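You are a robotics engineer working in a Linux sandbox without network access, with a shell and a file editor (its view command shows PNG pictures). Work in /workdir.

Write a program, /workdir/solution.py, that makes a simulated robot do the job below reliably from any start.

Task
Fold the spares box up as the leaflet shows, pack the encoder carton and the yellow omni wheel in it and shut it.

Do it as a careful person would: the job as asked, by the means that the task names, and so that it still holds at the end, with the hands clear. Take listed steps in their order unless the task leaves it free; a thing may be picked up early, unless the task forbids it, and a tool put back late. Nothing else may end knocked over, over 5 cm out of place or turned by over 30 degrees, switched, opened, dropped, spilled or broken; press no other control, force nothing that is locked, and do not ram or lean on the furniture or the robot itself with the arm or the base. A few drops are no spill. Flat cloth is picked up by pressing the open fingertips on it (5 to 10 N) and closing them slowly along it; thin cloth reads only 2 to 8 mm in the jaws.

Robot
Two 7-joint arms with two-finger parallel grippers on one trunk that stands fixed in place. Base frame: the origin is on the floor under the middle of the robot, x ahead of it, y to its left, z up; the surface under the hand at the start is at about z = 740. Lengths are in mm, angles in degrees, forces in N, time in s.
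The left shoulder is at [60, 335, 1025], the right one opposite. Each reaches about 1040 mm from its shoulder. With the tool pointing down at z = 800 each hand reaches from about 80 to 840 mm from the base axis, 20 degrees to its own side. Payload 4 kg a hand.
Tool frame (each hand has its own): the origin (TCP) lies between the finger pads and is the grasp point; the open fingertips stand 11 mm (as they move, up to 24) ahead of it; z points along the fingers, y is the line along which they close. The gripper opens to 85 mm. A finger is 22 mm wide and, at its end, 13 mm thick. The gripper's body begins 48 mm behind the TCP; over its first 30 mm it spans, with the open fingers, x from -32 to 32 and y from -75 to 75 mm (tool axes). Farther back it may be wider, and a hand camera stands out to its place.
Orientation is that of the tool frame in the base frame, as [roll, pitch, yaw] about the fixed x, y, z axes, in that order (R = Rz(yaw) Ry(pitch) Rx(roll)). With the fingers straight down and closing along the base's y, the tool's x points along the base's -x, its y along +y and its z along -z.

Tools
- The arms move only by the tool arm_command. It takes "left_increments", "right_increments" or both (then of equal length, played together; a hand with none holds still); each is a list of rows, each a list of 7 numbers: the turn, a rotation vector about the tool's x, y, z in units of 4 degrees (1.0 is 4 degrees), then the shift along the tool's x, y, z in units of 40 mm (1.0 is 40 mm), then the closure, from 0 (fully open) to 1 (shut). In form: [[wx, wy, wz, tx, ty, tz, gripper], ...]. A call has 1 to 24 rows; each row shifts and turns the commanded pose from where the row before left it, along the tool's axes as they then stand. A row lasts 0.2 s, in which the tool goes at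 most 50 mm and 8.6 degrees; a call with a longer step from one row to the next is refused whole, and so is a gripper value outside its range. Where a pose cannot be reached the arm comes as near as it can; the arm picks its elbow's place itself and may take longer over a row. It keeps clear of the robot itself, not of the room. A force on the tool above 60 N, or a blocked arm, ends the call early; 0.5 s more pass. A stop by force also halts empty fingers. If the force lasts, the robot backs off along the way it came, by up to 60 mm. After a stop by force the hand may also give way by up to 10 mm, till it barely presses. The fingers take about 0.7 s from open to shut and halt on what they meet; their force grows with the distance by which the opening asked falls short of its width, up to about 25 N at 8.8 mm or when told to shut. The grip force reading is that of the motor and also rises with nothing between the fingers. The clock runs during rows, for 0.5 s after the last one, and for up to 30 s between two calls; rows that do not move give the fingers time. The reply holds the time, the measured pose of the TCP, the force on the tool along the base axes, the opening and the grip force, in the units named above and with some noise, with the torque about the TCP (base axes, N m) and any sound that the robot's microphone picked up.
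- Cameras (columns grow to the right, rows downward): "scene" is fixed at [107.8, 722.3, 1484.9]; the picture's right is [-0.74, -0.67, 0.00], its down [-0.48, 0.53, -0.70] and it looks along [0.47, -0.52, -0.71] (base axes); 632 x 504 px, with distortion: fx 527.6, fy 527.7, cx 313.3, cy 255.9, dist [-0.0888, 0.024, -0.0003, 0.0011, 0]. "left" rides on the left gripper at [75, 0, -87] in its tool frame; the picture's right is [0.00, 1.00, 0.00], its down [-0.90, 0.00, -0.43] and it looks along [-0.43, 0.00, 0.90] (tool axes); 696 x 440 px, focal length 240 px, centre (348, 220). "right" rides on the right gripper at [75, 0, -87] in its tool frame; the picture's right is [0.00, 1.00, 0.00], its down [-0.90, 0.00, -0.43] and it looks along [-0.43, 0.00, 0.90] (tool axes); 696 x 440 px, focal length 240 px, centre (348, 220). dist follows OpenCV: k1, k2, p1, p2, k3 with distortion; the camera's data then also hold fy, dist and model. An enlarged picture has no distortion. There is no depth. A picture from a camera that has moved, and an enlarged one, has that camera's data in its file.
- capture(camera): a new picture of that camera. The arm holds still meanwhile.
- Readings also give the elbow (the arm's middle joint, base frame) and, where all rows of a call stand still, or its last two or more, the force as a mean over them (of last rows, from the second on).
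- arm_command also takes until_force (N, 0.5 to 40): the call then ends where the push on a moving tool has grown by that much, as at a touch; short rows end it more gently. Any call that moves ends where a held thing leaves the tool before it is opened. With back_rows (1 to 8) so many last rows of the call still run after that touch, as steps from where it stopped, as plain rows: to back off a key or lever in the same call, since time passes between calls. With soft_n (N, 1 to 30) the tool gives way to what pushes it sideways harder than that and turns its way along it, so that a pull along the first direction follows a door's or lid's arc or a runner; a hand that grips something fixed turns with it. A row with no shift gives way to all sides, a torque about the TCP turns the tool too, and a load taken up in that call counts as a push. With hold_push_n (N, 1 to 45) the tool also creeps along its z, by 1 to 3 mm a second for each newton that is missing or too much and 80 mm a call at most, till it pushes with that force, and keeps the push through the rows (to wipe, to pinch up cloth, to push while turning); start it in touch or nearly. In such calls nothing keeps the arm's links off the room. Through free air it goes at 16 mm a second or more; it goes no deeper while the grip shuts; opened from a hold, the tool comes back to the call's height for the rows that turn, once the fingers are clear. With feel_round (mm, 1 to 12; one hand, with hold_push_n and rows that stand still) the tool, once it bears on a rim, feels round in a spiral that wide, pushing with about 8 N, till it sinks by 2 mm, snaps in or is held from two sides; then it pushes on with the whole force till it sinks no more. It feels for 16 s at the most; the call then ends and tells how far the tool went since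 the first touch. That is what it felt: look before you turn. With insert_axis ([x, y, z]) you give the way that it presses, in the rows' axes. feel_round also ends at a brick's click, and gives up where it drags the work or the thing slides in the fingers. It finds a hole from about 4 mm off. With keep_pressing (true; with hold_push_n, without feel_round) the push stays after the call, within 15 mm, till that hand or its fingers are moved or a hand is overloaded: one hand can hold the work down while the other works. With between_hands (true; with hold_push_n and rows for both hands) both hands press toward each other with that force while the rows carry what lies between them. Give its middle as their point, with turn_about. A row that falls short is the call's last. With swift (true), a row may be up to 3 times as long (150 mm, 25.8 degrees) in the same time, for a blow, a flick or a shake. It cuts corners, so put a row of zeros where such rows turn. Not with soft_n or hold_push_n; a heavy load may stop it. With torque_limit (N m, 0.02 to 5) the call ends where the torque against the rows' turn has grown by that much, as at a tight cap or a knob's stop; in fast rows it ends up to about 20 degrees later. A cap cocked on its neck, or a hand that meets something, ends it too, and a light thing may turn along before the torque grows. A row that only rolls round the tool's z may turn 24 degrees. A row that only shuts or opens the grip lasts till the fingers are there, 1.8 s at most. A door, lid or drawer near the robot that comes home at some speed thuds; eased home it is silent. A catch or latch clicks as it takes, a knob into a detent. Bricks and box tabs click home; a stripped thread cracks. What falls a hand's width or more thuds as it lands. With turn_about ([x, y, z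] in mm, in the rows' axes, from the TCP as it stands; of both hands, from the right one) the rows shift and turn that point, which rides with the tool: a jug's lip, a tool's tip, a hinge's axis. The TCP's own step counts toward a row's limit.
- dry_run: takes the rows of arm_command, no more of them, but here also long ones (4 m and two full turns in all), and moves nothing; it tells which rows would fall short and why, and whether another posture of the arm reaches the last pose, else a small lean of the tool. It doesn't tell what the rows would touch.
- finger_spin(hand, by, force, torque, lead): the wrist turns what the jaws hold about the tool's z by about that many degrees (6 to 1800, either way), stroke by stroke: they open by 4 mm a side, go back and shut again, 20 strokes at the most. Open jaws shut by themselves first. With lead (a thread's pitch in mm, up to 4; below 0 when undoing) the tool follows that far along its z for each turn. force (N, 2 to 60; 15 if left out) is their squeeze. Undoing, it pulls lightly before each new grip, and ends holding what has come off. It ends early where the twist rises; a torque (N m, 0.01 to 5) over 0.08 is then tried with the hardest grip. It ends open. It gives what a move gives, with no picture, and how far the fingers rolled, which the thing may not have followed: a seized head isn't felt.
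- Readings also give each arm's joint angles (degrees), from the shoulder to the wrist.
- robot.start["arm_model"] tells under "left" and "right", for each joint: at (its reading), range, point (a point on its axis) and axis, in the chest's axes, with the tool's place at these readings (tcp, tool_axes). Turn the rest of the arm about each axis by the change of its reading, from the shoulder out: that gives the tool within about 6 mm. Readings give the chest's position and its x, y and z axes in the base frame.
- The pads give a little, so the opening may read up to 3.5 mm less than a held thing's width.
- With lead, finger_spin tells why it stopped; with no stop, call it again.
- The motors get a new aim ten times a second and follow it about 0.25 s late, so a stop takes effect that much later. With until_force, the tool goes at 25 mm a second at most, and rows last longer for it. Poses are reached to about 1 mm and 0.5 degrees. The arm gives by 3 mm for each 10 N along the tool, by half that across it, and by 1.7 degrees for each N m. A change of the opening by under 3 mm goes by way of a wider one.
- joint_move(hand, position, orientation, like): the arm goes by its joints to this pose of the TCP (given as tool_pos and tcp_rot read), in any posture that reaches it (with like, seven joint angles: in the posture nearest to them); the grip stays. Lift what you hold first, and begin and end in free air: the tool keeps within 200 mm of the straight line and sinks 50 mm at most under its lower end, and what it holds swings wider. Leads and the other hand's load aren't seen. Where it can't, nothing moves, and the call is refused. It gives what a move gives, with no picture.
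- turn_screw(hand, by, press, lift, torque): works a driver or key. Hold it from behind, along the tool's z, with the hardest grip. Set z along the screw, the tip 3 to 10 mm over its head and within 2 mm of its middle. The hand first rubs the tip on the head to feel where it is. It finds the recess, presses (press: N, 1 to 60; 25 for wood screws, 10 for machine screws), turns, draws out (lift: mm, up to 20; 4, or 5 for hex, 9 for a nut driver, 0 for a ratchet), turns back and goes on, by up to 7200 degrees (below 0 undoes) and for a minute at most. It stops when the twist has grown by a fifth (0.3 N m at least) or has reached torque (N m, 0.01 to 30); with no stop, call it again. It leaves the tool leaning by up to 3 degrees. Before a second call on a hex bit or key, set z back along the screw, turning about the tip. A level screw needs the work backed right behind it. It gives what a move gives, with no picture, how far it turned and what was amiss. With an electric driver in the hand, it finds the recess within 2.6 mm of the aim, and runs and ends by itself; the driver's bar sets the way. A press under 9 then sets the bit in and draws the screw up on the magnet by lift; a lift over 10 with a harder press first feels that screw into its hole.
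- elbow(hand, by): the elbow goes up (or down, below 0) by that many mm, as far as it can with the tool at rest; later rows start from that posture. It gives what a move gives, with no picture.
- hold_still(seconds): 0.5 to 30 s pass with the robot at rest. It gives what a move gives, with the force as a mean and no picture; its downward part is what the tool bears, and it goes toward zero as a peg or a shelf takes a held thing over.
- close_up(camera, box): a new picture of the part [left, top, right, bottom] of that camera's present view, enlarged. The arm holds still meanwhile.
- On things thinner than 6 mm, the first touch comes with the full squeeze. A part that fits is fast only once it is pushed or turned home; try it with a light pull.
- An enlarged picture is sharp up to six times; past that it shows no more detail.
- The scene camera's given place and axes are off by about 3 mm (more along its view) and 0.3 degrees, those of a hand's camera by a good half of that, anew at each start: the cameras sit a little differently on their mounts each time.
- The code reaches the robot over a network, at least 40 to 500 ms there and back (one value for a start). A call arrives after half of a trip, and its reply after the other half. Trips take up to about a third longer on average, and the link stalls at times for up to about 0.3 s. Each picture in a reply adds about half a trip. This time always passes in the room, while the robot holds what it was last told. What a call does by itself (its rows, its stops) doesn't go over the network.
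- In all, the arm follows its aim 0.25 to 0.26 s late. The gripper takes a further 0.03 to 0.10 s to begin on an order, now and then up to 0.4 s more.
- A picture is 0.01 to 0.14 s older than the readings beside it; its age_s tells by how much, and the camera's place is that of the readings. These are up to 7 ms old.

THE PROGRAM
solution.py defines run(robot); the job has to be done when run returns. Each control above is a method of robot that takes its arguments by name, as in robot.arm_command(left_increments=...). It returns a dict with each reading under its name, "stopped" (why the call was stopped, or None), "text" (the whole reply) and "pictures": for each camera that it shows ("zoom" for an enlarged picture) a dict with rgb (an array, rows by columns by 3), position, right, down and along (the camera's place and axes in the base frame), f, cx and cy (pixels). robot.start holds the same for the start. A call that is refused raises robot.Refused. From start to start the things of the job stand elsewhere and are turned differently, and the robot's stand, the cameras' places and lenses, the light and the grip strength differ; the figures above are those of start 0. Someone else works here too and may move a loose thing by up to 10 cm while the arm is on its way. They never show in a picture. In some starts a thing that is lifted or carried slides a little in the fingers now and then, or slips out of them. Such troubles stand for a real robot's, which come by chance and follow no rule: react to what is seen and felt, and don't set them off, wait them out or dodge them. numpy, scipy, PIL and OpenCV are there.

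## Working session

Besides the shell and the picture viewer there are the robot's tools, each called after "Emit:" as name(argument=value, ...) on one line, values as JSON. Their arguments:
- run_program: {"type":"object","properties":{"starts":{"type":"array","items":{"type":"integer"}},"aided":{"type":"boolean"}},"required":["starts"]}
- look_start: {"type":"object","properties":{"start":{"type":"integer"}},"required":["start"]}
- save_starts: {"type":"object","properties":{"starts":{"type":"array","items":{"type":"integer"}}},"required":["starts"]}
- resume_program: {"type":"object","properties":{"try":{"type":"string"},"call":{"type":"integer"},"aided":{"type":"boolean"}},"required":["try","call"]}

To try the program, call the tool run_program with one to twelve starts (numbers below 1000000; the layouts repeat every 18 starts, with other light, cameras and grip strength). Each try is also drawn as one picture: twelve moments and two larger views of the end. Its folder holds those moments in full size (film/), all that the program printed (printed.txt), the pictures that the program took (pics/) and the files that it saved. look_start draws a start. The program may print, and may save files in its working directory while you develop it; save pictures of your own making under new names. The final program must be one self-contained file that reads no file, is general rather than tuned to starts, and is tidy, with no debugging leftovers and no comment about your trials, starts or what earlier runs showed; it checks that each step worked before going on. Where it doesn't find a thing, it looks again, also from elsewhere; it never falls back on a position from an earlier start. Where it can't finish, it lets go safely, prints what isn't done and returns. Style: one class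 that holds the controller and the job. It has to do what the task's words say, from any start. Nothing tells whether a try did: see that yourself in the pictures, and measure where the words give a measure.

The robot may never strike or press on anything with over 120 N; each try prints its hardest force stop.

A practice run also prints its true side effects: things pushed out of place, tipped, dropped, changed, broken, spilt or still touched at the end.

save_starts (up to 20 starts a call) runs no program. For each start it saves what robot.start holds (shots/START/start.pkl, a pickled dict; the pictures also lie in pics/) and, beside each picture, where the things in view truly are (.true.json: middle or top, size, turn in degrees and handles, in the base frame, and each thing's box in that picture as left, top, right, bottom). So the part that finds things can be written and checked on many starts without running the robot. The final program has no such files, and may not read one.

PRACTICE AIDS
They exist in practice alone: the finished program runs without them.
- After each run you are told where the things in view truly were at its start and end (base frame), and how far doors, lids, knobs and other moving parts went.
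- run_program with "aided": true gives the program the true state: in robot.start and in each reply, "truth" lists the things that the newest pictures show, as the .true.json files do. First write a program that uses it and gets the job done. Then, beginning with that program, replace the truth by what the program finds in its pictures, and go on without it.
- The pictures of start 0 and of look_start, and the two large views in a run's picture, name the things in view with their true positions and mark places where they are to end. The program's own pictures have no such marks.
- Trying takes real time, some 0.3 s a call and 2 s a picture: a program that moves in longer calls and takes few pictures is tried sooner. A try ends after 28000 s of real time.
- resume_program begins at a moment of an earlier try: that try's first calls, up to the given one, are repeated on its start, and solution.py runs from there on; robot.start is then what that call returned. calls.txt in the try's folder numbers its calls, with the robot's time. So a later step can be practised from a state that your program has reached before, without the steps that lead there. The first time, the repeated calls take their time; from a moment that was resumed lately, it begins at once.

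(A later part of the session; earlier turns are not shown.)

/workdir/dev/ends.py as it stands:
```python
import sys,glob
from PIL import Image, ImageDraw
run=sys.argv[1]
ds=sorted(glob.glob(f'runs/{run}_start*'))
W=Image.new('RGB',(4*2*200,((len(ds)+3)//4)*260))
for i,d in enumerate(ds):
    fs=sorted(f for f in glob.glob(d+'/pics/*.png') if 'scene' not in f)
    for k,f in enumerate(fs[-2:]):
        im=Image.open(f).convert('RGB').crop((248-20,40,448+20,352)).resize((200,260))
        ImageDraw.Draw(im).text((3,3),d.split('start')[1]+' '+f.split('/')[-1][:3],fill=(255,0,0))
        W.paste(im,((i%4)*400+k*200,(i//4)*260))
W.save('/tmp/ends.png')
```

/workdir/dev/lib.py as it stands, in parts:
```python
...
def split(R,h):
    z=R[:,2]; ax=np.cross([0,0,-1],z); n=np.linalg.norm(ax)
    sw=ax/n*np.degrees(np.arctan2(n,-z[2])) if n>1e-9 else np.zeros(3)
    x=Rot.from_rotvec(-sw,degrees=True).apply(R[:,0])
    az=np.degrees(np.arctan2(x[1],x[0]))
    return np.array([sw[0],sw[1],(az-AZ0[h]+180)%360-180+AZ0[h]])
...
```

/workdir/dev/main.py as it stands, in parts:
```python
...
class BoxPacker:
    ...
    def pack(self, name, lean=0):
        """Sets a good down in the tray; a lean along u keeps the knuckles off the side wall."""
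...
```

Emit:
run_program(starts=[134,135,136,137,138,139,140,141,142,143,144,145], aided=false)

```text
start 134: the program ran to its end; ended at 699 s after 300 calls; force stops 0; side effects: none; picture: runs/085_start134/film.png
truly, at the start (base frame, mm): spares box middle [518.0, -120.0, 741.0], turned -106.0 degrees; encoder carton middle [397.0, 139.0, 749.0], turned -121.0 degrees; spares box inside top [520.0, -120.0, 743.0], turned -106.0 degrees; yellow omni wheel middle [491.0, -352.0, 748.0], turned -141.0 degrees; spares box left front ear middle [469.0, 4.0, 741.0], turned to -0.0 degrees (shut 90.0, open 0.0); spares box left side middle [548.0, -19.0, 741.0], turned to -0.0 degrees (shut 90.0, open 0.0); spares box left back ear middle [624.0, -42.0, 741.0], turned to 0.0 degrees (shut 90.0, open 0.0); orange ball middle [662.0, -477.0, 765.0], turned 131.0 degrees; ball dish middle [662.0, -477.0, 749.0], turned -52.0 degrees; spares box front wall middle [441.0, -97.0, 741.0], turned to -0.0 degrees (shut 90.0, open 0.0); spares box wall top middle [416.0, -89.0, 741.0], turned to -0.0 degrees (shut 90.0, open 0.0); spares box inner wall middle [390.0, -82.0, 741.0], turned to 0.0 degrees (shut 90.0, open 0.0); spares box left lid wing middle [696.0, -74.0, 741.0], turned to 0.0 degrees (shut 90.0, open 0.0); spares box back wall middle [595.0, -142.0, 741.0], turned to -0.0 degrees (shut 90.0, open 0.0); spares box right back ear middle [565.0, -243.0, 741.0], turned to 0.0 degrees (shut 90.0, open 0.0); spares box right lid wing middle [643.0, -254.0, 741.0], turned to 0.0 degrees (shut 90.0, open 0.0)
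truly, at the end (base frame, mm): spares box middle [504.0, -10.0, 741.0], turned -179.0 degrees; orange ball middle [662.0, -477.0, 765.0], turned 131.0 degrees; ball dish middle [662.0, -477.0, 749.0], turned -52.0 degrees
truly, parts that move: spares box left front ear turns from 90 (shut) to 0 (open) degrees: -0 at the start, -24.7 to 153.9 on the way, 89.6 at the end; spares box left side turns from 90 (shut) to 0 (open) degrees: -0 at the start, -0 to 145 on the way, 89.1 at the end; spares box left back ear turns from 90 (shut) to 0 (open) degrees: 0 at the start, -24.7 to 153.6 on the way, 89.4 at the end; spares box front wall turns from 90 (shut) to 0 (open) degrees: -0 at the start, -0.1 to 90.2 on the way, 89.4 at the end; spares box wall top turns from 90 (shut) to 0 (open) degrees: -0 at the start, -0 to 103.5 on the way, 82 at the end; spares box inner wall turns from 90 (shut) to 0 (open) degrees: 0 at the start, -0.1 to 108.6 on the way, 97.1 at the end; spares box left lid wing turns from 90 (shut) to 0 (open) degrees: 0 at the start, 0 to 165.7 on the way, 92 at the end; spares box back wall turns from 90 (shut) to 0 (open) degrees: -0 at the start, -0.2 to 90.5 on the way, 87.3 at the end
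The box is folded, packed and shut.

start 135: the program ran to its end; ended at 548 s after 274 calls; force stops 0; side effects: none; picture: runs/085_start135/film.png
truly, at the start (base frame, mm): spares box middle [458.0, 42.0, 741.0], turned 43.0 degrees; encoder carton middle [577.0, 261.0, 749.0], turned 116.0 degrees; spares box inside top [457.0, 43.0, 743.0], turned 43.0 degrees; yellow omni wheel middle [354.0, -183.0, 748.0], turned 53.0 degrees; spares box right back ear middle [480.0, 172.0, 741.0], turned to 0.0 degrees (shut 90.0, open 0.0); spares box right lid wing middle [418.0, 221.0, 741.0], turned to 0.0 degrees (shut 90.0, open 0.0); spares box right side middle [535.0, 114.0, 741.0], turned to -0.0 degrees (shut 90.0, open 0.0); spares box back wall middle [403.0, 100.0, 741.0], turned to -0.0 degrees (shut 90.0, open 0.0); spares box left front ear middle [439.0, -90.0, 741.0], turned to -0.0 degrees (shut 90.0, open 0.0); spares box lid middle [352.0, 155.0, 741.0], turned to -0.0 degrees (shut 90.0, open 0.0); spares box left side middle [382.0, -30.0, 741.0], turned to -0.0 degrees (shut 90.0, open 0.0); spares box wall top middle [532.0, -36.0, 741.0], turned to -0.0 degrees (shut 90.0, open 0.0); spares box front wall middle [514.0, -16.0, 741.0], turned to -0.0 degrees (shut 90.0, open 0.0); spares box lid flap middle [303.0, 206.0, 741.0], turned to 0.0 degrees (shut 90.0, open 0.0); spares box inner wall middle [550.0, -55.0, 741.0], turned to -0.0 degrees (shut 90.0, open 0.0); spares box right front ear middle [591.0, 54.0, 741.0], turned to -0.0 degrees (shut 90.0, open 0.0)
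truly, at the end (base frame, mm): spares box middle [477.0, -24.0, 741.0], turned 0.0 degrees; encoder carton middle [528.0, -21.0, 752.0], turned 90.0 degrees; orange ball middle [548.0, -386.0, 765.0], turned 115.0 degrees; ball dish middle [548.0, -386.0, 749.0], turned -68.0 degrees
truly, parts that move: spares box right back ear turns from 90 (shut) to 0 (open) degrees: 0 at the start, -27.5 to 156.4 on the way, 89.4 at the end; spares box right lid wing turns from 90 (shut) to 0 (open) degrees: 0 at the start, 0 to 166.8 on the way, 92 at the end; spares box right side turns from 90 (shut) to 0 (open) degrees: -0 at the start, -0 to 146.1 on the way, 89.5 at the end; spares box back wall turns from 90 (shut) to 0 (open) degrees: -0 at the start, -0.2 to 90.5 on the way, 87.3 at the end; spares box left front ear turns from 90 (shut) to 0 (open) degrees: -0 at the start, -50.7 to 156.4 on the way, 89.6 at the end; spares box lid turns from 90 (shut) to 0 (open) degrees: -0 at the start, -0.2 to 92.2 on the way, 92.2 at the end; spares box left side turns from 90 (shut) to 0 (open) degrees: -0 at the start, -0 to 152.4 on the way, 90 at the end; spares box wall top turns from 90 (shut) to 0 (open) degrees: -0 at the start, -0 to 101.6 on the way, 82.1 at the end
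The box is folded, packed and shut.

start 136: the program ran to its end; ended at 534 s after 263 calls; force stops 0; side effects: none; picture: runs/085_start136/film.png
truly, at the start (base frame, mm): spares box middle [478.0, 19.0, 741.0], turned -165.0 degrees; encoder carton middle [619.0, 439.0, 749.0], turned 108.0 degrees; spares box inside top [478.0, 17.0, 743.0], turned -165.0 degrees; yellow omni wheel middle [452.0, -339.0, 748.0], turned -55.0 degrees; spares box lid flap middle [535.0, -200.0, 741.0], turned to 0.0 degrees (shut 90.0, open 0.0); spares box inner wall middle [444.0, 148.0, 741.0], turned to 0.0 degrees (shut 90.0, open 0.0); spares box lid middle [517.0, -132.0, 741.0], turned to -0.0 degrees (shut 90.0, open 0.0); spares box right lid wing middle [427.0, -158.0, 741.0], turned to 0.0 degrees (shut 90.0, open 0.0); orange ball middle [630.0, -300.0, 765.0], turned 102.0 degrees; spares box wall top middle [451.0, 122.0, 741.0], turned to -0.0 degrees (shut 90.0, open 0.0); spares box left front ear middle [559.0, 125.0, 741.0], turned to -0.0 degrees (shut 90.0, open 0.0); spares box front wall middle [458.0, 96.0, 741.0], turned to -0.0 degrees (shut 90.0, open 0.0); ball dish middle [630.0, -300.0, 749.0], turned -81.0 degrees; spares box left lid wing middle [608.0, -111.0, 741.0], turned to 0.0 degrees (shut 90.0, open 0.0); spares box back wall middle [498.0, -59.0, 741.0], turned to -0.0 degrees (shut 90.0, open 0.0); spares box right back ear middle [396.0, -85.0, 741.0], turned to 0.0 degrees (shut 90.0, open 0.0)
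truly, at the end (base frame, mm): orange ball middle [630.0, -300.0, 765.0], turned 102.0 degrees; ball dish middle [630.0, -300.0, 749.0], turned -81.0 degrees
truly, parts that move: spares box lid flap turns from 90 (shut) to 0 (open) degrees: 0 at the start, 0 to 99.9 on the way, 86.3 at the end; spares box inner wall turns from 90 (shut) to 0 (open) degrees: 0 at the start, 0 to 110.1 on the way, 97.5 at the end; spares box lid turns from 90 (shut) to 0 (open) degrees: -0 at the start, -0.2 to 93 on the way, 93 at the end; spares box right lid wing turns from 90 (shut) to 0 (open) degrees: 0 at the start, 0 to 167.4 on the way, 96.1 at the end; spares box wall top turns from 90 (shut) to 0 (open) degrees: -0 at the start, -0 to 107.1 on the way, 81.8 at the end; spares box left front ear turns from 90 (shut) to 0 (open) degrees: -0 at the start, -26.1 to 155.9 on the way, 89.6 at the end; spares box front wall turns from 90 (shut) to 0 (open) degrees: -0 at the start, -0.1 to 90.5 on the way, 89.5 at the end; spares box left lid wing turns from 90 (shut) to 0 (open) degrees: 0 at the start, 0 to 167.6 on the way, 92.2 at the end
The box is folded, packed and shut.

start 137: the program ran to its end; ended at 565 s after 290 calls; force stops 0; side effects: none; picture: runs/085_start137/film.png
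truly, at the start (base frame, mm): spares box middle [634.0, -141.0, 741.0], turned 171.0 degrees; encoder carton middle [490.0, 129.0, 749.0], turned 128.0 degrees; spares box inside top [634.0, -143.0, 743.0], turned 171.0 degrees; yellow omni wheel middle [428.0, -453.0, 748.0], turned -144.0 degrees; spares box right front ear middle [544.0, -43.0, 741.0], turned to -0.0 degrees (shut 90.0, open 0.0); spares box right side middle [531.0, -124.0, 741.0], turned to -0.0 degrees (shut 90.0, open 0.0); orange ball middle [565.0, -462.0, 765.0], turned 126.0 degrees; spares box inner wall middle [656.0, -9.0, 741.0], turned to 0.0 degrees (shut 90.0, open 0.0); spares box wall top middle [651.0, -35.0, 741.0], turned to -0.0 degrees (shut 90.0, open 0.0); spares box front wall middle [647.0, -62.0, 741.0], turned to -0.0 degrees (shut 90.0, open 0.0); ball dish middle [565.0, -462.0, 749.0], turned -57.0 degrees; spares box right back ear middle [518.0, -203.0, 741.0], turned to 0.0 degrees (shut 90.0, open 0.0); spares box lid flap middle [599.0, -364.0, 741.0], turned to 0.0 degrees (shut 90.0, open 0.0); spares box right lid wing middle [517.0, -282.0, 741.0], turned to 0.0 degrees (shut 90.0, open 0.0); spares box lid middle [610.0, -294.0, 741.0], turned to -0.0 degrees (shut 90.0, open 0.0); spares box back wall middle [622.0, -220.0, 741.0], turned to -0.0 degrees (shut 90.0, open 0.0)
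truly, at the end (base frame, mm): orange ball middle [565.0, -462.0, 765.0], turned 126.0 degrees; ball dish middle [565.0, -462.0, 749.0], turned -57.0 degrees
truly, parts that move: spares box right front ear turns from 90 (shut) to 0 (open) degrees: -0 at the start, -53.9 to 159 on the way, 89.6 at the end; spares box right side turns from 90 (shut) to 0 (open) degrees: -0 at the start, -0.1 to 153.3 on the way, 89.9 at the end; spares box inner wall turns from 90 (shut) to 0 (open) degrees: 0 at the start, 0 to 110.2 on the way, 98 at the end; spares box wall top turns from 90 (shut) to 0 (open) degrees: -0 at the start, -0 to 103 on the way, 81 at the end; spares box front wall turns from 90 (shut) to 0 (open) degrees: -0 at the start, -0.1 to 90.5 on the way, 89.5 at the end; spares box right back ear turns from 90 (shut) to 0 (open) degrees: 0 at the start, -53.9 to 157.8 on the way, 89.4 at the end; spares box lid flap turns from 90 (shut) to 0 (open) degrees: 0 at the start, 0 to 110.9 on the way, 87.3 at the end; spares box right lid wing turns from 90 (shut) to 0 (open) degrees: 0 at the start, 0 to 165.6 on the way, 95.8 at the end
The box is folded, packed and shut.

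start 138: the program ran to its end; ended at 552 s after 270 calls; force stops 0; side effects: none; picture: runs/085_start138/film.png
truly, at the start (base frame, mm): spares box middle [390.0, -86.0, 741.0], turned -3.0 degrees; encoder carton middle [376.0, 287.0, 749.0], turned 90.0 degrees; spares box inside top [390.0, -84.0, 743.0], turned -3.0 degrees; yellow omni wheel middle [382.0, -317.0, 748.0], turned 135.0 degrees; orange ball middle [497.0, -328.0, 765.0], turned 92.0 degrees; spares box right lid wing middle [492.0, 67.0, 741.0], turned to 0.0 degrees (shut 90.0, open 0.0); spares box lid middle [398.0, 69.0, 741.0], turned to -0.0 degrees (shut 90.0, open 0.0); spares box lid flap middle [401.0, 140.0, 741.0], turned to 0.0 degrees (shut 90.0, open 0.0); spares box right back ear middle [499.0, -11.0, 741.0], turned to 0.0 degrees (shut 90.0, open 0.0); spares box back wall middle [394.0, -5.0, 741.0], turned to -0.0 degrees (shut 90.0, open 0.0); ball dish middle [497.0, -328.0, 749.0], turned -91.0 degrees; spares box left lid wing middle [304.0, 77.0, 741.0], turned to 0.0 degrees (shut 90.0, open 0.0); spares box inner wall middle [383.0, -219.0, 741.0], turned to 0.0 degrees (shut 90.0, open 0.0); spares box right front ear middle [491.0, -173.0, 741.0], turned to -0.0 degrees (shut 90.0, open 0.0); spares box wall top middle [384.0, -193.0, 741.0], turned to -0.0 degrees (shut 90.0, open 0.0); spares box right side middle [495.0, -91.0, 741.0], turned to -0.0 degrees (shut 90.0, open 0.0)
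truly, at the end (base frame, mm): spares box middle [466.0, -29.0, 741.0], turned -3.0 degrees; orange ball middle [497.0, -328.0, 765.0], turned 92.0 degrees; ball dish middle [497.0, -328.0, 749.0], turned -91.0 degrees
truly, parts that move: spares box right lid wing turns from 90 (shut) to 0 (open) degrees: 0 at the start, 0 to 165.7 on the way, 91.2 at the end; spares box lid turns from 90 (shut) to 0 (open) degrees: -0 at the start, -0.2 to 94.6 on the way, 94.6 at the end; spares box lid flap turns from 90 (shut) to 0 (open) degrees: 0 at the start, 0 to 108.7 on the way, 85 at the end; spares box right back ear turns from 90 (shut) to 0 (open) degrees: 0 at the start, -27.9 to 153.7 on the way, 89.4 at the end; spares box back wall turns from 90 (shut) to 0 (open) degrees: -0 at the start, -0.2 to 90.5 on the way, 87.5 at the end; spares box left lid wing turns from 90 (shut) to 0 (open) degrees: 0 at the start, 0 to 164 on the way, 94.8 at the end; spares box inner wall turns from 90 (shut) to 0 (open) degrees: 0 at the start, 0 to 110 on the way, 96.2 at the end; spares box right front ear turns from 90 (shut) to 0 (open) degrees: -0 at the start, -27.9 to 156.5 on the way, 89.6 at the end
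The box is folded, packed and shut.

start 139: the program ran to its end; ended at 522 s after 260 calls; force stops 0; side effects: none; picture: runs/085_start139/film.png
truly, at the start (base frame, mm): spares box middle [492.0, 23.0, 741.0], turned -33.0 degrees; encoder carton middle [304.0, 183.0, 749.0], turned -110.0 degrees; spares box inside top [493.0, 25.0, 743.0], turned -33.0 degrees; yellow omni wheel middle [310.0, -202.0, 748.0], turned -61.0 degrees; spares box left lid wing middle [500.0, 207.0, 741.0], turned to 0.0 degrees (shut 90.0, open 0.0); spares box lid middle [577.0, 153.0, 741.0], turned to -0.0 degrees (shut 90.0, open 0.0); spares box left back ear middle [448.0, 148.0, 741.0], turned to 0.0 degrees (shut 90.0, open 0.0); spares box back wall middle [536.0, 91.0, 741.0], turned to -0.0 degrees (shut 90.0, open 0.0); spares box lid flap middle [616.0, 212.0, 741.0], turned to 0.0 degrees (shut 90.0, open 0.0); spares box left side middle [404.0, 81.0, 741.0], turned to -0.0 degrees (shut 90.0, open 0.0); spares box right lid wing middle [657.0, 104.0, 741.0], turned to 0.0 degrees (shut 90.0, open 0.0); spares box right back ear middle [624.0, 33.0, 741.0], turned to 0.0 degrees (shut 90.0, open 0.0); spares box inner wall middle [419.0, -88.0, 741.0], turned to 0.0 degrees (shut 90.0, open 0.0); orange ball middle [539.0, -219.0, 765.0], turned 56.0 degrees; spares box wall top middle [434.0, -66.0, 741.0], turned to -0.0 degrees (shut 90.0, open 0.0); spares box front wall middle [448.0, -44.0, 741.0], turned to -0.0 degrees (shut 90.0, open 0.0)
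truly, at the end (base frame, mm): spares box middle [467.0, 21.0, 741.0], turned -1.0 degrees; orange ball middle [539.0, -219.0, 765.0], turned 56.0 degrees; ball dish middle [539.0, -219.0, 749.0], turned -127.0 degrees
truly, parts that move: spares box left lid wing turns from 90 (shut) to 0 (open) degrees: 0 at the start, 0 to 166.1 on the way, 96.3 at the end; spares box lid turns from 90 (shut) to 0 (open) degrees: -0 at the start, -0.2 to 92.2 on the way, 92.2 at the end; spares box left back ear turns from 90 (shut) to 0 (open) degrees: 0 at the start, -53.4 to 156 on the way, 89.4 at the end; spares box back wall turns from 90 (shut) to 0 (open) degrees: -0 at the start, -0.2 to 90.5 on the way, 87.3 at the end; spares box lid flap turns from 90 (shut) to 0 (open) degrees: 0 at the start, 0 to 105.9 on the way, 87.2 at the end; spares box left side turns from 90 (shut) to 0 (open) degrees: -0 at the start, -0 to 153.2 on the way, 90 at the end; spares box right lid wing turns from 90 (shut) to 0 (open) degrees: 0 at the start, 0 to 166.6 on the way, 91.6 at the end; spares box right back ear turns from 90 (shut) to 0 (open) degrees: 0 at the start, -27.9 to 156.8 on the way, 89.4 at the end
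The box is folded, packed and shut.

start 140: the program ran to its end; ended at 556 s after 280 calls; force stops 0; side effects: none; picture: runs/085_start140/film.png
truly, at the start (base frame, mm): spares box middle [404.0, -97.0, 741.0], turned 48.0 degrees; encoder carton middle [551.0, 135.0, 749.0], turned 69.0 degrees; spares box inside top [402.0, -96.0, 743.0], turned 48.0 degrees; yellow omni wheel middle [343.0, -319.0, 748.0], turned -135.0 degrees; spares box right back ear middle [414.0, 34.0, 741.0], turned to 0.0 degrees (shut 90.0, open 0.0); spares box right side middle [474.0, -19.0, 741.0], turned to -0.0 degrees (shut 90.0, open 0.0); spares box left front ear middle [395.0, -230.0, 741.0], turned to -0.0 degrees (shut 90.0, open 0.0); spares box inner wall middle [503.0, -186.0, 741.0], turned to -0.0 degrees (shut 90.0, open 0.0); spares box wall top middle [483.0, -168.0, 741.0], turned to -0.0 degrees (shut 90.0, open 0.0); spares box right lid wing middle [348.0, 78.0, 741.0], turned to 0.0 degrees (shut 90.0, open 0.0); spares box front wall middle [463.0, -150.0, 741.0], turned to -0.0 degrees (shut 90.0, open 0.0); spares box right front ear middle [535.0, -73.0, 741.0], turned to -0.0 degrees (shut 90.0, open 0.0); leaflet middle [800.0, 31.0, 873.0], turned -86.0 degrees; spares box left side middle [334.0, -176.0, 741.0], turned to -0.0 degrees (shut 90.0, open 0.0); orange ball middle [669.0, -292.0, 765.0], turned 64.0 degrees; ball dish middle [669.0, -292.0, 749.0], turned -119.0 degrees
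truly, at the end (base frame, mm): spares box middle [472.0, -26.0, 741.0], turned 0.0 degrees; encoder carton middle [523.0, -26.0, 752.0], turned 90.0 degrees; orange ball middle [669.0, -292.0, 765.0], turned 64.0 degrees; ball dish middle [669.0, -292.0, 749.0], turned -119.0 degrees
truly, parts that move: spares box right back ear turns from 90 (shut) to 0 (open) degrees: 0 at the start, -24.3 to 157.6 on the way, 89.4 at the end; spares box right side turns from 90 (shut) to 0 (open) degrees: -0 at the start, -0 to 144.9 on the way, 89.1 at the end; spares box left front ear turns from 90 (shut) to 0 (open) degrees: -0 at the start, -56.2 to 159 on the way, 89.6 at the end; spares box inner wall turns from 90 (shut) to 0 (open) degrees: -0 at the start, -0 to 110.2 on the way, 98.3 at the end; spares box wall top turns from 90 (shut) to 0 (open) degrees: -0 at the start, -0 to 104.1 on the way, 80.7 at the end; spares box right lid wing turns from 90 (shut) to 0 (open) degrees: 0 at the start, 0 to 167.9 on the way, 92.1 at the end; spares box front wall turns from 90 (shut) to 0 (open) degrees: -0 at the start, -0.1 to 90 on the way, 89.5 at the end; spares box right front ear turns from 90 (shut) to 0 (open) degrees: -0 at the start, -24.3 to 152.9 on the way, 89.6 at the end
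The box is folded, packed and shut.

start 141: the program ran to its end; ended at 527 s after 265 calls; force stops 0; side effects: none; picture: runs/085_start141/film.png
truly, at the start (base frame, mm): spares box middle [464.0, -99.0, 741.0], turned 180.0 degrees; encoder carton middle [416.0, 211.0, 749.0], turned 123.0 degrees; spares box inside top [464.0, -101.0, 743.0], turned 180.0 degrees; yellow omni wheel middle [292.0, -497.0, 748.0], turned 161.0 degrees; spares box right front ear middle [359.0, -17.0, 741.0], turned to -0.0 degrees (shut 90.0, open 0.0); spares box inner wall middle [464.0, 34.0, 741.0], turned to 0.0 degrees (shut 90.0, open 0.0); spares box wall top middle [464.0, 8.0, 741.0], turned to -0.0 degrees (shut 90.0, open 0.0); spares box front wall middle [464.0, -19.0, 741.0], turned to -0.0 degrees (shut 90.0, open 0.0); spares box right side middle [359.0, -99.0, 741.0], turned to -0.0 degrees (shut 90.0, open 0.0); spares box left front ear middle [569.0, -17.0, 741.0], turned to -0.0 degrees (shut 90.0, open 0.0); spares box right back ear middle [359.0, -179.0, 741.0], turned to 0.0 degrees (shut 90.0, open 0.0); spares box back wall middle [464.0, -179.0, 741.0], turned to -0.0 degrees (shut 90.0, open 0.0); spares box left side middle [569.0, -99.0, 741.0], turned to -0.0 degrees (shut 90.0, open 0.0); orange ball middle [456.0, -405.0, 765.0], turned 106.0 degrees; spares box left back ear middle [569.0, -179.0, 741.0], turned to 0.0 degrees (shut 90.0, open 0.0); spares box right lid wing middle [370.0, -257.0, 741.0], turned to 0.0 degrees (shut 90.0, open 0.0)
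truly, at the end (base frame, mm): orange ball middle [456.0, -405.0, 765.0], turned 106.0 degrees; ball dish middle [456.0, -405.0, 749.0], turned -77.0 degrees
truly, parts that move: spares box right front ear turns from 90 (shut) to 0 (open) degrees: -0 at the start, -59.9 to 159 on the way, 89.6 at the end; spares box inner wall turns from 90 (shut) to 0 (open) degrees: 0 at the start, 0 to 110.1 on the way, 98.2 at the end; spares box wall top turns from 90 (shut) to 0 (open) degrees: -0 at the start, -0 to 103.9 on the way, 80.9 at the end; spares box front wall turns from 90 (shut) to 0 (open) degrees: -0 at the start, -0.1 to 90.5 on the way, 89.5 at the end; spares box right side turns from 90 (shut) to 0 (open) degrees: -0 at the start, -0 to 155.1 on the way, 89.9 at the end; spares box left front ear turns from 90 (shut) to 0 (open) degrees: -0 at the start, -27.9 to 155.9 on the way, 89.6 at the end; spares box right back ear turns from 90 (shut) to 0 (open) degrees: 0 at the start, -59.9 to 156.2 on the way, 89.4 at the end; spares box back wall turns from 90 (shut) to 0 (open) degrees: -0 at the start, -0.2 to 90.5 on the way, 87.3 at the end
The box is folded, packed and shut.

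start 142: the program ran to its end; ended at 588 s after 264 calls; force stops 0; side effects: none; picture: runs/085_start142/film.png
truly, at the start (base frame, mm): spares box middle [482.0, 30.0, 741.0], turned 9.0 degrees; encoder carton middle [576.0, 352.0, 749.0], turned -125.0 degrees; spares box inside top [482.0, 32.0, 743.0], turned 9.0 degrees; yellow omni wheel middle [664.0, -134.0, 748.0], turned -31.0 degrees; spares box inner wall middle [502.0, -102.0, 741.0], turned to 0.0 degrees (shut 90.0, open 0.0); spares box wall top middle [498.0, -76.0, 741.0], turned to -0.0 degrees (shut 90.0, open 0.0); spares box lid flap middle [448.0, 253.0, 741.0], turned to 0.0 degrees (shut 90.0, open 0.0); spares box right lid wing middle [551.0, 200.0, 741.0], turned to 0.0 degrees (shut 90.0, open 0.0); spares box front wall middle [494.0, -49.0, 741.0], turned to -0.0 degrees (shut 90.0, open 0.0); spares box right front ear middle [599.0, -36.0, 741.0], turned to -0.0 degrees (shut 90.0, open 0.0); spares box lid middle [459.0, 183.0, 741.0], turned to -0.0 degrees (shut 90.0, open 0.0); spares box left front ear middle [391.0, -67.0, 741.0], turned to -0.0 degrees (shut 90.0, open 0.0); orange ball middle [670.0, -280.0, 765.0], turned 106.0 degrees; ball dish middle [670.0, -280.0, 749.0], turned -77.0 degrees; spares box right back ear middle [574.0, 125.0, 741.0], turned to 0.0 degrees (shut 90.0, open 0.0); spares box right side middle [586.0, 46.0, 741.0], turned to -0.0 degrees (shut 90.0, open 0.0)
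truly, at the end (base frame, mm): spares box middle [505.0, 21.0, 741.0], turned -1.0 degrees; orange ball middle [670.0, -280.0, 765.0], turned 106.0 degrees; ball dish middle [670.0, -280.0, 749.0], turned -77.0 degrees
truly, parts that move: spares box inner wall turns from 90 (shut) to 0 (open) degrees: 0 at the start, 0 to 110.2 on the way, 98.2 at the end; spares box wall top turns from 90 (shut) to 0 (open) degrees: -0 at the start, -0 to 103.1 on the way, 80.9 at the end; spares box lid flap turns from 90 (shut) to 0 (open) degrees: 0 at the start, 0 to 107.4 on the way, 87.3 at the end; spares box right lid wing turns from 90 (shut) to 0 (open) degrees: 0 at the start, 0 to 168 on the way, 92.8 at the end; spares box front wall turns from 90 (shut) to 0 (open) degrees: -0 at the start, -0.1 to 90.6 on the way, 89.5 at the end; spares box right front ear turns from 90 (shut) to 0 (open) degrees: -0 at the start, -26.6 to 156.1 on the way, 89.6 at the end; spares box lid turns from 90 (shut) to 0 (open) degrees: -0 at the start, -0.2 to 92.2 on the way, 92.2 at the end; spares box left front ear turns from 90 (shut) to 0 (open) degrees: -0 at the start, -48.1 to 157.2 on the way, 89.6 at the end
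The box is folded, packed and shut.

start 143: the program ran to its end; ended at 570 s after 267 calls; force stops 0; side effects: none; picture: runs/085_start143/film.png
truly, at the start (base frame, mm): spares box middle [351.0, -14.0, 741.0], turned -28.0 degrees; encoder carton middle [327.0, 329.0, 749.0], turned 38.0 degrees; spares box inside top [352.0, -13.0, 743.0], turned -28.0 degrees; yellow omni wheel middle [371.0, -307.0, 748.0], turned -48.0 degrees; spares box right front ear middle [406.0, -136.0, 741.0], turned to -0.0 degrees (shut 90.0, open 0.0); spares box right side middle [444.0, -63.0, 741.0], turned to -0.0 degrees (shut 90.0, open 0.0); spares box lid flap middle [456.0, 185.0, 741.0], turned to 0.0 degrees (shut 90.0, open 0.0); spares box right lid wing middle [508.0, 82.0, 741.0], turned to 0.0 degrees (shut 90.0, open 0.0); spares box lid middle [423.0, 123.0, 741.0], turned to -0.0 degrees (shut 90.0, open 0.0); orange ball middle [609.0, -372.0, 765.0], turned 87.0 degrees; spares box right back ear middle [481.0, 7.0, 741.0], turned to 0.0 degrees (shut 90.0, open 0.0); ball dish middle [609.0, -372.0, 749.0], turned -96.0 degrees; spares box front wall middle [314.0, -85.0, 741.0], turned to -0.0 degrees (shut 90.0, open 0.0); spares box wall top middle [301.0, -109.0, 741.0], turned to -0.0 degrees (shut 90.0, open 0.0); spares box back wall middle [388.0, 57.0, 741.0], turned to -0.0 degrees (shut 90.0, open 0.0); spares box inner wall middle [289.0, -133.0, 741.0], turned to 0.0 degrees (shut 90.0, open 0.0)
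truly, at the end (base frame, mm): spares box middle [476.0, -4.0, 741.0], turned 3.0 degrees; encoder carton middle [527.0, -1.0, 752.0], turned -87.0 degrees; orange ball middle [609.0, -372.0, 765.0], turned 87.0 degrees; ball dish middle [609.0, -372.0, 749.0], turned -96.0 degrees; duct tape middle [780.0, 450.0, 764.0], turned -90.0 degrees; sticky notes middle [790.0, -550.0, 745.0], turned -76.0 degrees
truly, parts that move: spares box right front ear turns from 90 (shut) to 0 (open) degrees: -0 at the start, -27.9 to 154.9 on the way, 89.6 at the end; spares box right side turns from 90 (shut) to 0 (open) degrees: -0 at the start, -0 to 146.7 on the way, 89.5 at the end; spares box lid flap turns from 90 (shut) to 0 (open) degrees: 0 at the start, 0 to 121.7 on the way, 87.3 at the end; spares box right lid wing turns from 90 (shut) to 0 (open) degrees: 0 at the start, 0 to 166.3 on the way, 91.7 at the end; spares box lid turns from 90 (shut) to 0 (open) degrees: -0 at the start, -0.3 to 92.2 on the way, 92.2 at the end; spares box right back ear turns from 90 (shut) to 0 (open) degrees: 0 at the start, -27.9 to 158.4 on the way, 89.4 at the end; spares box front wall turns from 90 (shut) to 0 (open) degrees: -0 at the start, -0.1 to 90.5 on the way, 89.4 at the end; spares box wall top turns from 90 (shut) to 0 (open) degrees: -0 at the start, -0 to 100.8 on the way, 83.1 at the end
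The box is folded, packed and shut.

start 144: the program ran to its end; ended at 649 s after 324 calls; force stops 0; side effects: none; picture: runs/085_start144/film.png
truly, at the start (base frame, mm): spares box middle [445.0, 248.0, 741.0], turned -153.0 degrees; encoder carton middle [499.0, 479.0, 749.0], turned -24.0 degrees; spares box inside top [446.0, 246.0, 743.0], turned -153.0 degrees; yellow omni wheel middle [499.0, -100.0, 748.0], turned -42.0 degrees; spares box right lid wing middle [434.0, 64.0, 741.0], turned to 0.0 degrees (shut 90.0, open 0.0); spares box right back ear middle [388.0, 129.0, 741.0], turned to 0.0 degrees (shut 90.0, open 0.0); spares box lid middle [516.0, 110.0, 741.0], turned to -0.0 degrees (shut 90.0, open 0.0); spares box lid flap middle [549.0, 47.0, 741.0], turned to 0.0 degrees (shut 90.0, open 0.0); spares box right side middle [352.0, 200.0, 741.0], turned to -0.0 degrees (shut 90.0, open 0.0); spares box back wall middle [482.0, 176.0, 741.0], turned to -0.0 degrees (shut 90.0, open 0.0); orange ball middle [488.0, -210.0, 765.0], turned 71.0 degrees; ball dish middle [488.0, -210.0, 749.0], turned -112.0 degrees; spares box left front ear middle [501.0, 369.0, 741.0], turned to -0.0 degrees (shut 90.0, open 0.0); spares box inner wall middle [384.0, 367.0, 741.0], turned to 0.0 degrees (shut 90.0, open 0.0); spares box left lid wing middle [601.0, 151.0, 741.0], turned to 0.0 degrees (shut 90.0, open 0.0); spares box right front ear middle [314.0, 273.0, 741.0], turned to -0.0 degrees (shut 90.0, open 0.0)
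truly, at the end (base frame, mm): spares box middle [471.0, 57.0, 741.0], turned -1.0 degrees; orange ball middle [488.0, -210.0, 765.0], turned 71.0 degrees; ball dish middle [488.0, -210.0, 749.0], turned -112.0 degrees
truly, parts that move: spares box right lid wing turns from 90 (shut) to 0 (open) degrees: 0 at the start, 0 to 168.1 on the way, 92.6 at the end; spares box right back ear turns from 90 (shut) to 0 (open) degrees: 0 at the start, -27.9 to 157.4 on the way, 89.4 at the end; spares box lid turns from 90 (shut) to 0 (open) degrees: -0 at the start, -0.3 to 92.3 on the way, 92.3 at the end; spares box lid flap turns from 90 (shut) to 0 (open) degrees: 0 at the start, 0 to 105 on the way, 87.2 at the end; spares box right side turns from 90 (shut) to 0 (open) degrees: -0 at the start, -0.1 to 146.5 on the way, 89.5 at the end; spares box back wall turns from 90 (shut) to 0 (open) degrees: -0 at the start, -0.2 to 90.5 on the way, 87.3 at the end; spares box left front ear turns from 90 (shut) to 0 (open) degrees: -0 at the start, -41.5 to 159.4 on the way, 89.6 at the end; spares box inner wall turns from 90 (shut) to 0 (open) degrees: 0 at the start, 0 to 109.6 on the way, 96.2 at the end
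The box is folded, packed and shut.

start 145: the program ran to its end; ended at 753 s after 331 calls; force stops 0; side effects: none; picture: runs/085_start145/film.png
truly, at the start (base frame, mm): spares box middle [527.0, -140.0, 741.0], turned -26.0 degrees; encoder carton middle [428.0, 237.0, 749.0], turned 74.0 degrees; spares box inside top [528.0, -138.0, 743.0], turned -26.0 degrees; yellow omni wheel middle [349.0, -251.0, 748.0], turned 79.0 degrees; spares box left lid wing middle [511.0, 43.0, 741.0], turned to 0.0 degrees (shut 90.0, open 0.0); spares box lid flap middle [625.0, 64.0, 741.0], turned to 0.0 degrees (shut 90.0, open 0.0); spares box lid middle [594.0, 0.0, 741.0], turned to -0.0 degrees (shut 90.0, open 0.0); orange ball middle [499.0, -358.0, 765.0], turned 69.0 degrees; spares box left back ear middle [467.0, -23.0, 741.0], turned to 0.0 degrees (shut 90.0, open 0.0); spares box inner wall middle [470.0, -261.0, 741.0], turned to 0.0 degrees (shut 90.0, open 0.0); spares box wall top middle [481.0, -237.0, 741.0], turned to -0.0 degrees (shut 90.0, open 0.0); spares box front wall middle [493.0, -212.0, 741.0], turned to -0.0 degrees (shut 90.0, open 0.0); ball dish middle [499.0, -358.0, 749.0], turned -114.0 degrees; spares box back wall middle [562.0, -68.0, 741.0], turned to -0.0 degrees (shut 90.0, open 0.0); spares box right front ear middle [586.0, -260.0, 741.0], turned to -0.0 degrees (shut 90.0, open 0.0); spares box left front ear middle [397.0, -169.0, 741.0], turned to -0.0 degrees (shut 90.0, open 0.0)
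truly, at the end (base frame, mm): orange ball middle [499.0, -358.0, 765.0], turned 69.0 degrees; ball dish middle [499.0, -358.0, 749.0], turned -114.0 degrees
truly, parts that move: spares box left lid wing turns from 90 (shut) to 0 (open) degrees: 0 at the start, 0 to 167.7 on the way, 93.4 at the end; spares box lid flap turns from 90 (shut) to 0 (open) degrees: 0 at the start, 0 to 106.8 on the way, 87.3 at the end; spares box lid turns from 90 (shut) to 0 (open) degrees: -0 at the start, -0.2 to 92.3 on the way, 92.3 at the end; spares box left back ear turns from 90 (shut) to 0 (open) degrees: 0 at the start, -27.9 to 152.4 on the way, 89.4 at the end; spares box inner wall turns from 90 (shut) to 0 (open) degrees: 0 at the start, 0 to 110 on the way, 96.2 at the end; spares box wall top turns from 90 (shut) to 0 (open) degrees: -0 at the start, -0 to 104.1 on the way, 82.8 at the end; spares box front wall turns from 90 (shut) to 0 (open) degrees: -0 at the start, -0.1 to 90.5 on the way, 89.4 at the end; spares box back wall turns from 90 (shut) to 0 (open) degrees: -0 at the start, -0.2 to 90.5 on the way, 87.3 at the end
The box is folded, packed and shut.
```

```bash
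cd /workdir && python3 dev/ends.py 085 && cat > dev/packsheet.py <<'E'
import sys,glob
from PIL import Image, ImageDraw
run=sys.argv[1]; N=13
ds=sorted(glob.glob(f'runs/{run}_start*'))
w,h=128,100
W=Image.new('RGB',(N*w,len(ds)*h))
for i,d in enumerate(ds):
    fs=sorted(f for f in glob.glob(d+'/pics/*.png') if 'scene' not in f)
    for k,f in enumerate(fs[-N:]):
        im=Image.open(f).convert('RGB').crop((148,30,548,342)).resize((w,h))
        ImageDraw.Draw(im).text((2,1),d.split('start')[1]+' '+f.split('/')[-1][:3],fill=(255,0,0))
        W.paste(im,(k*w,i*h))
W.save('/tmp/pack.png')
E
python3 dev/packsheet.py 085
```

```text
(no output)
```

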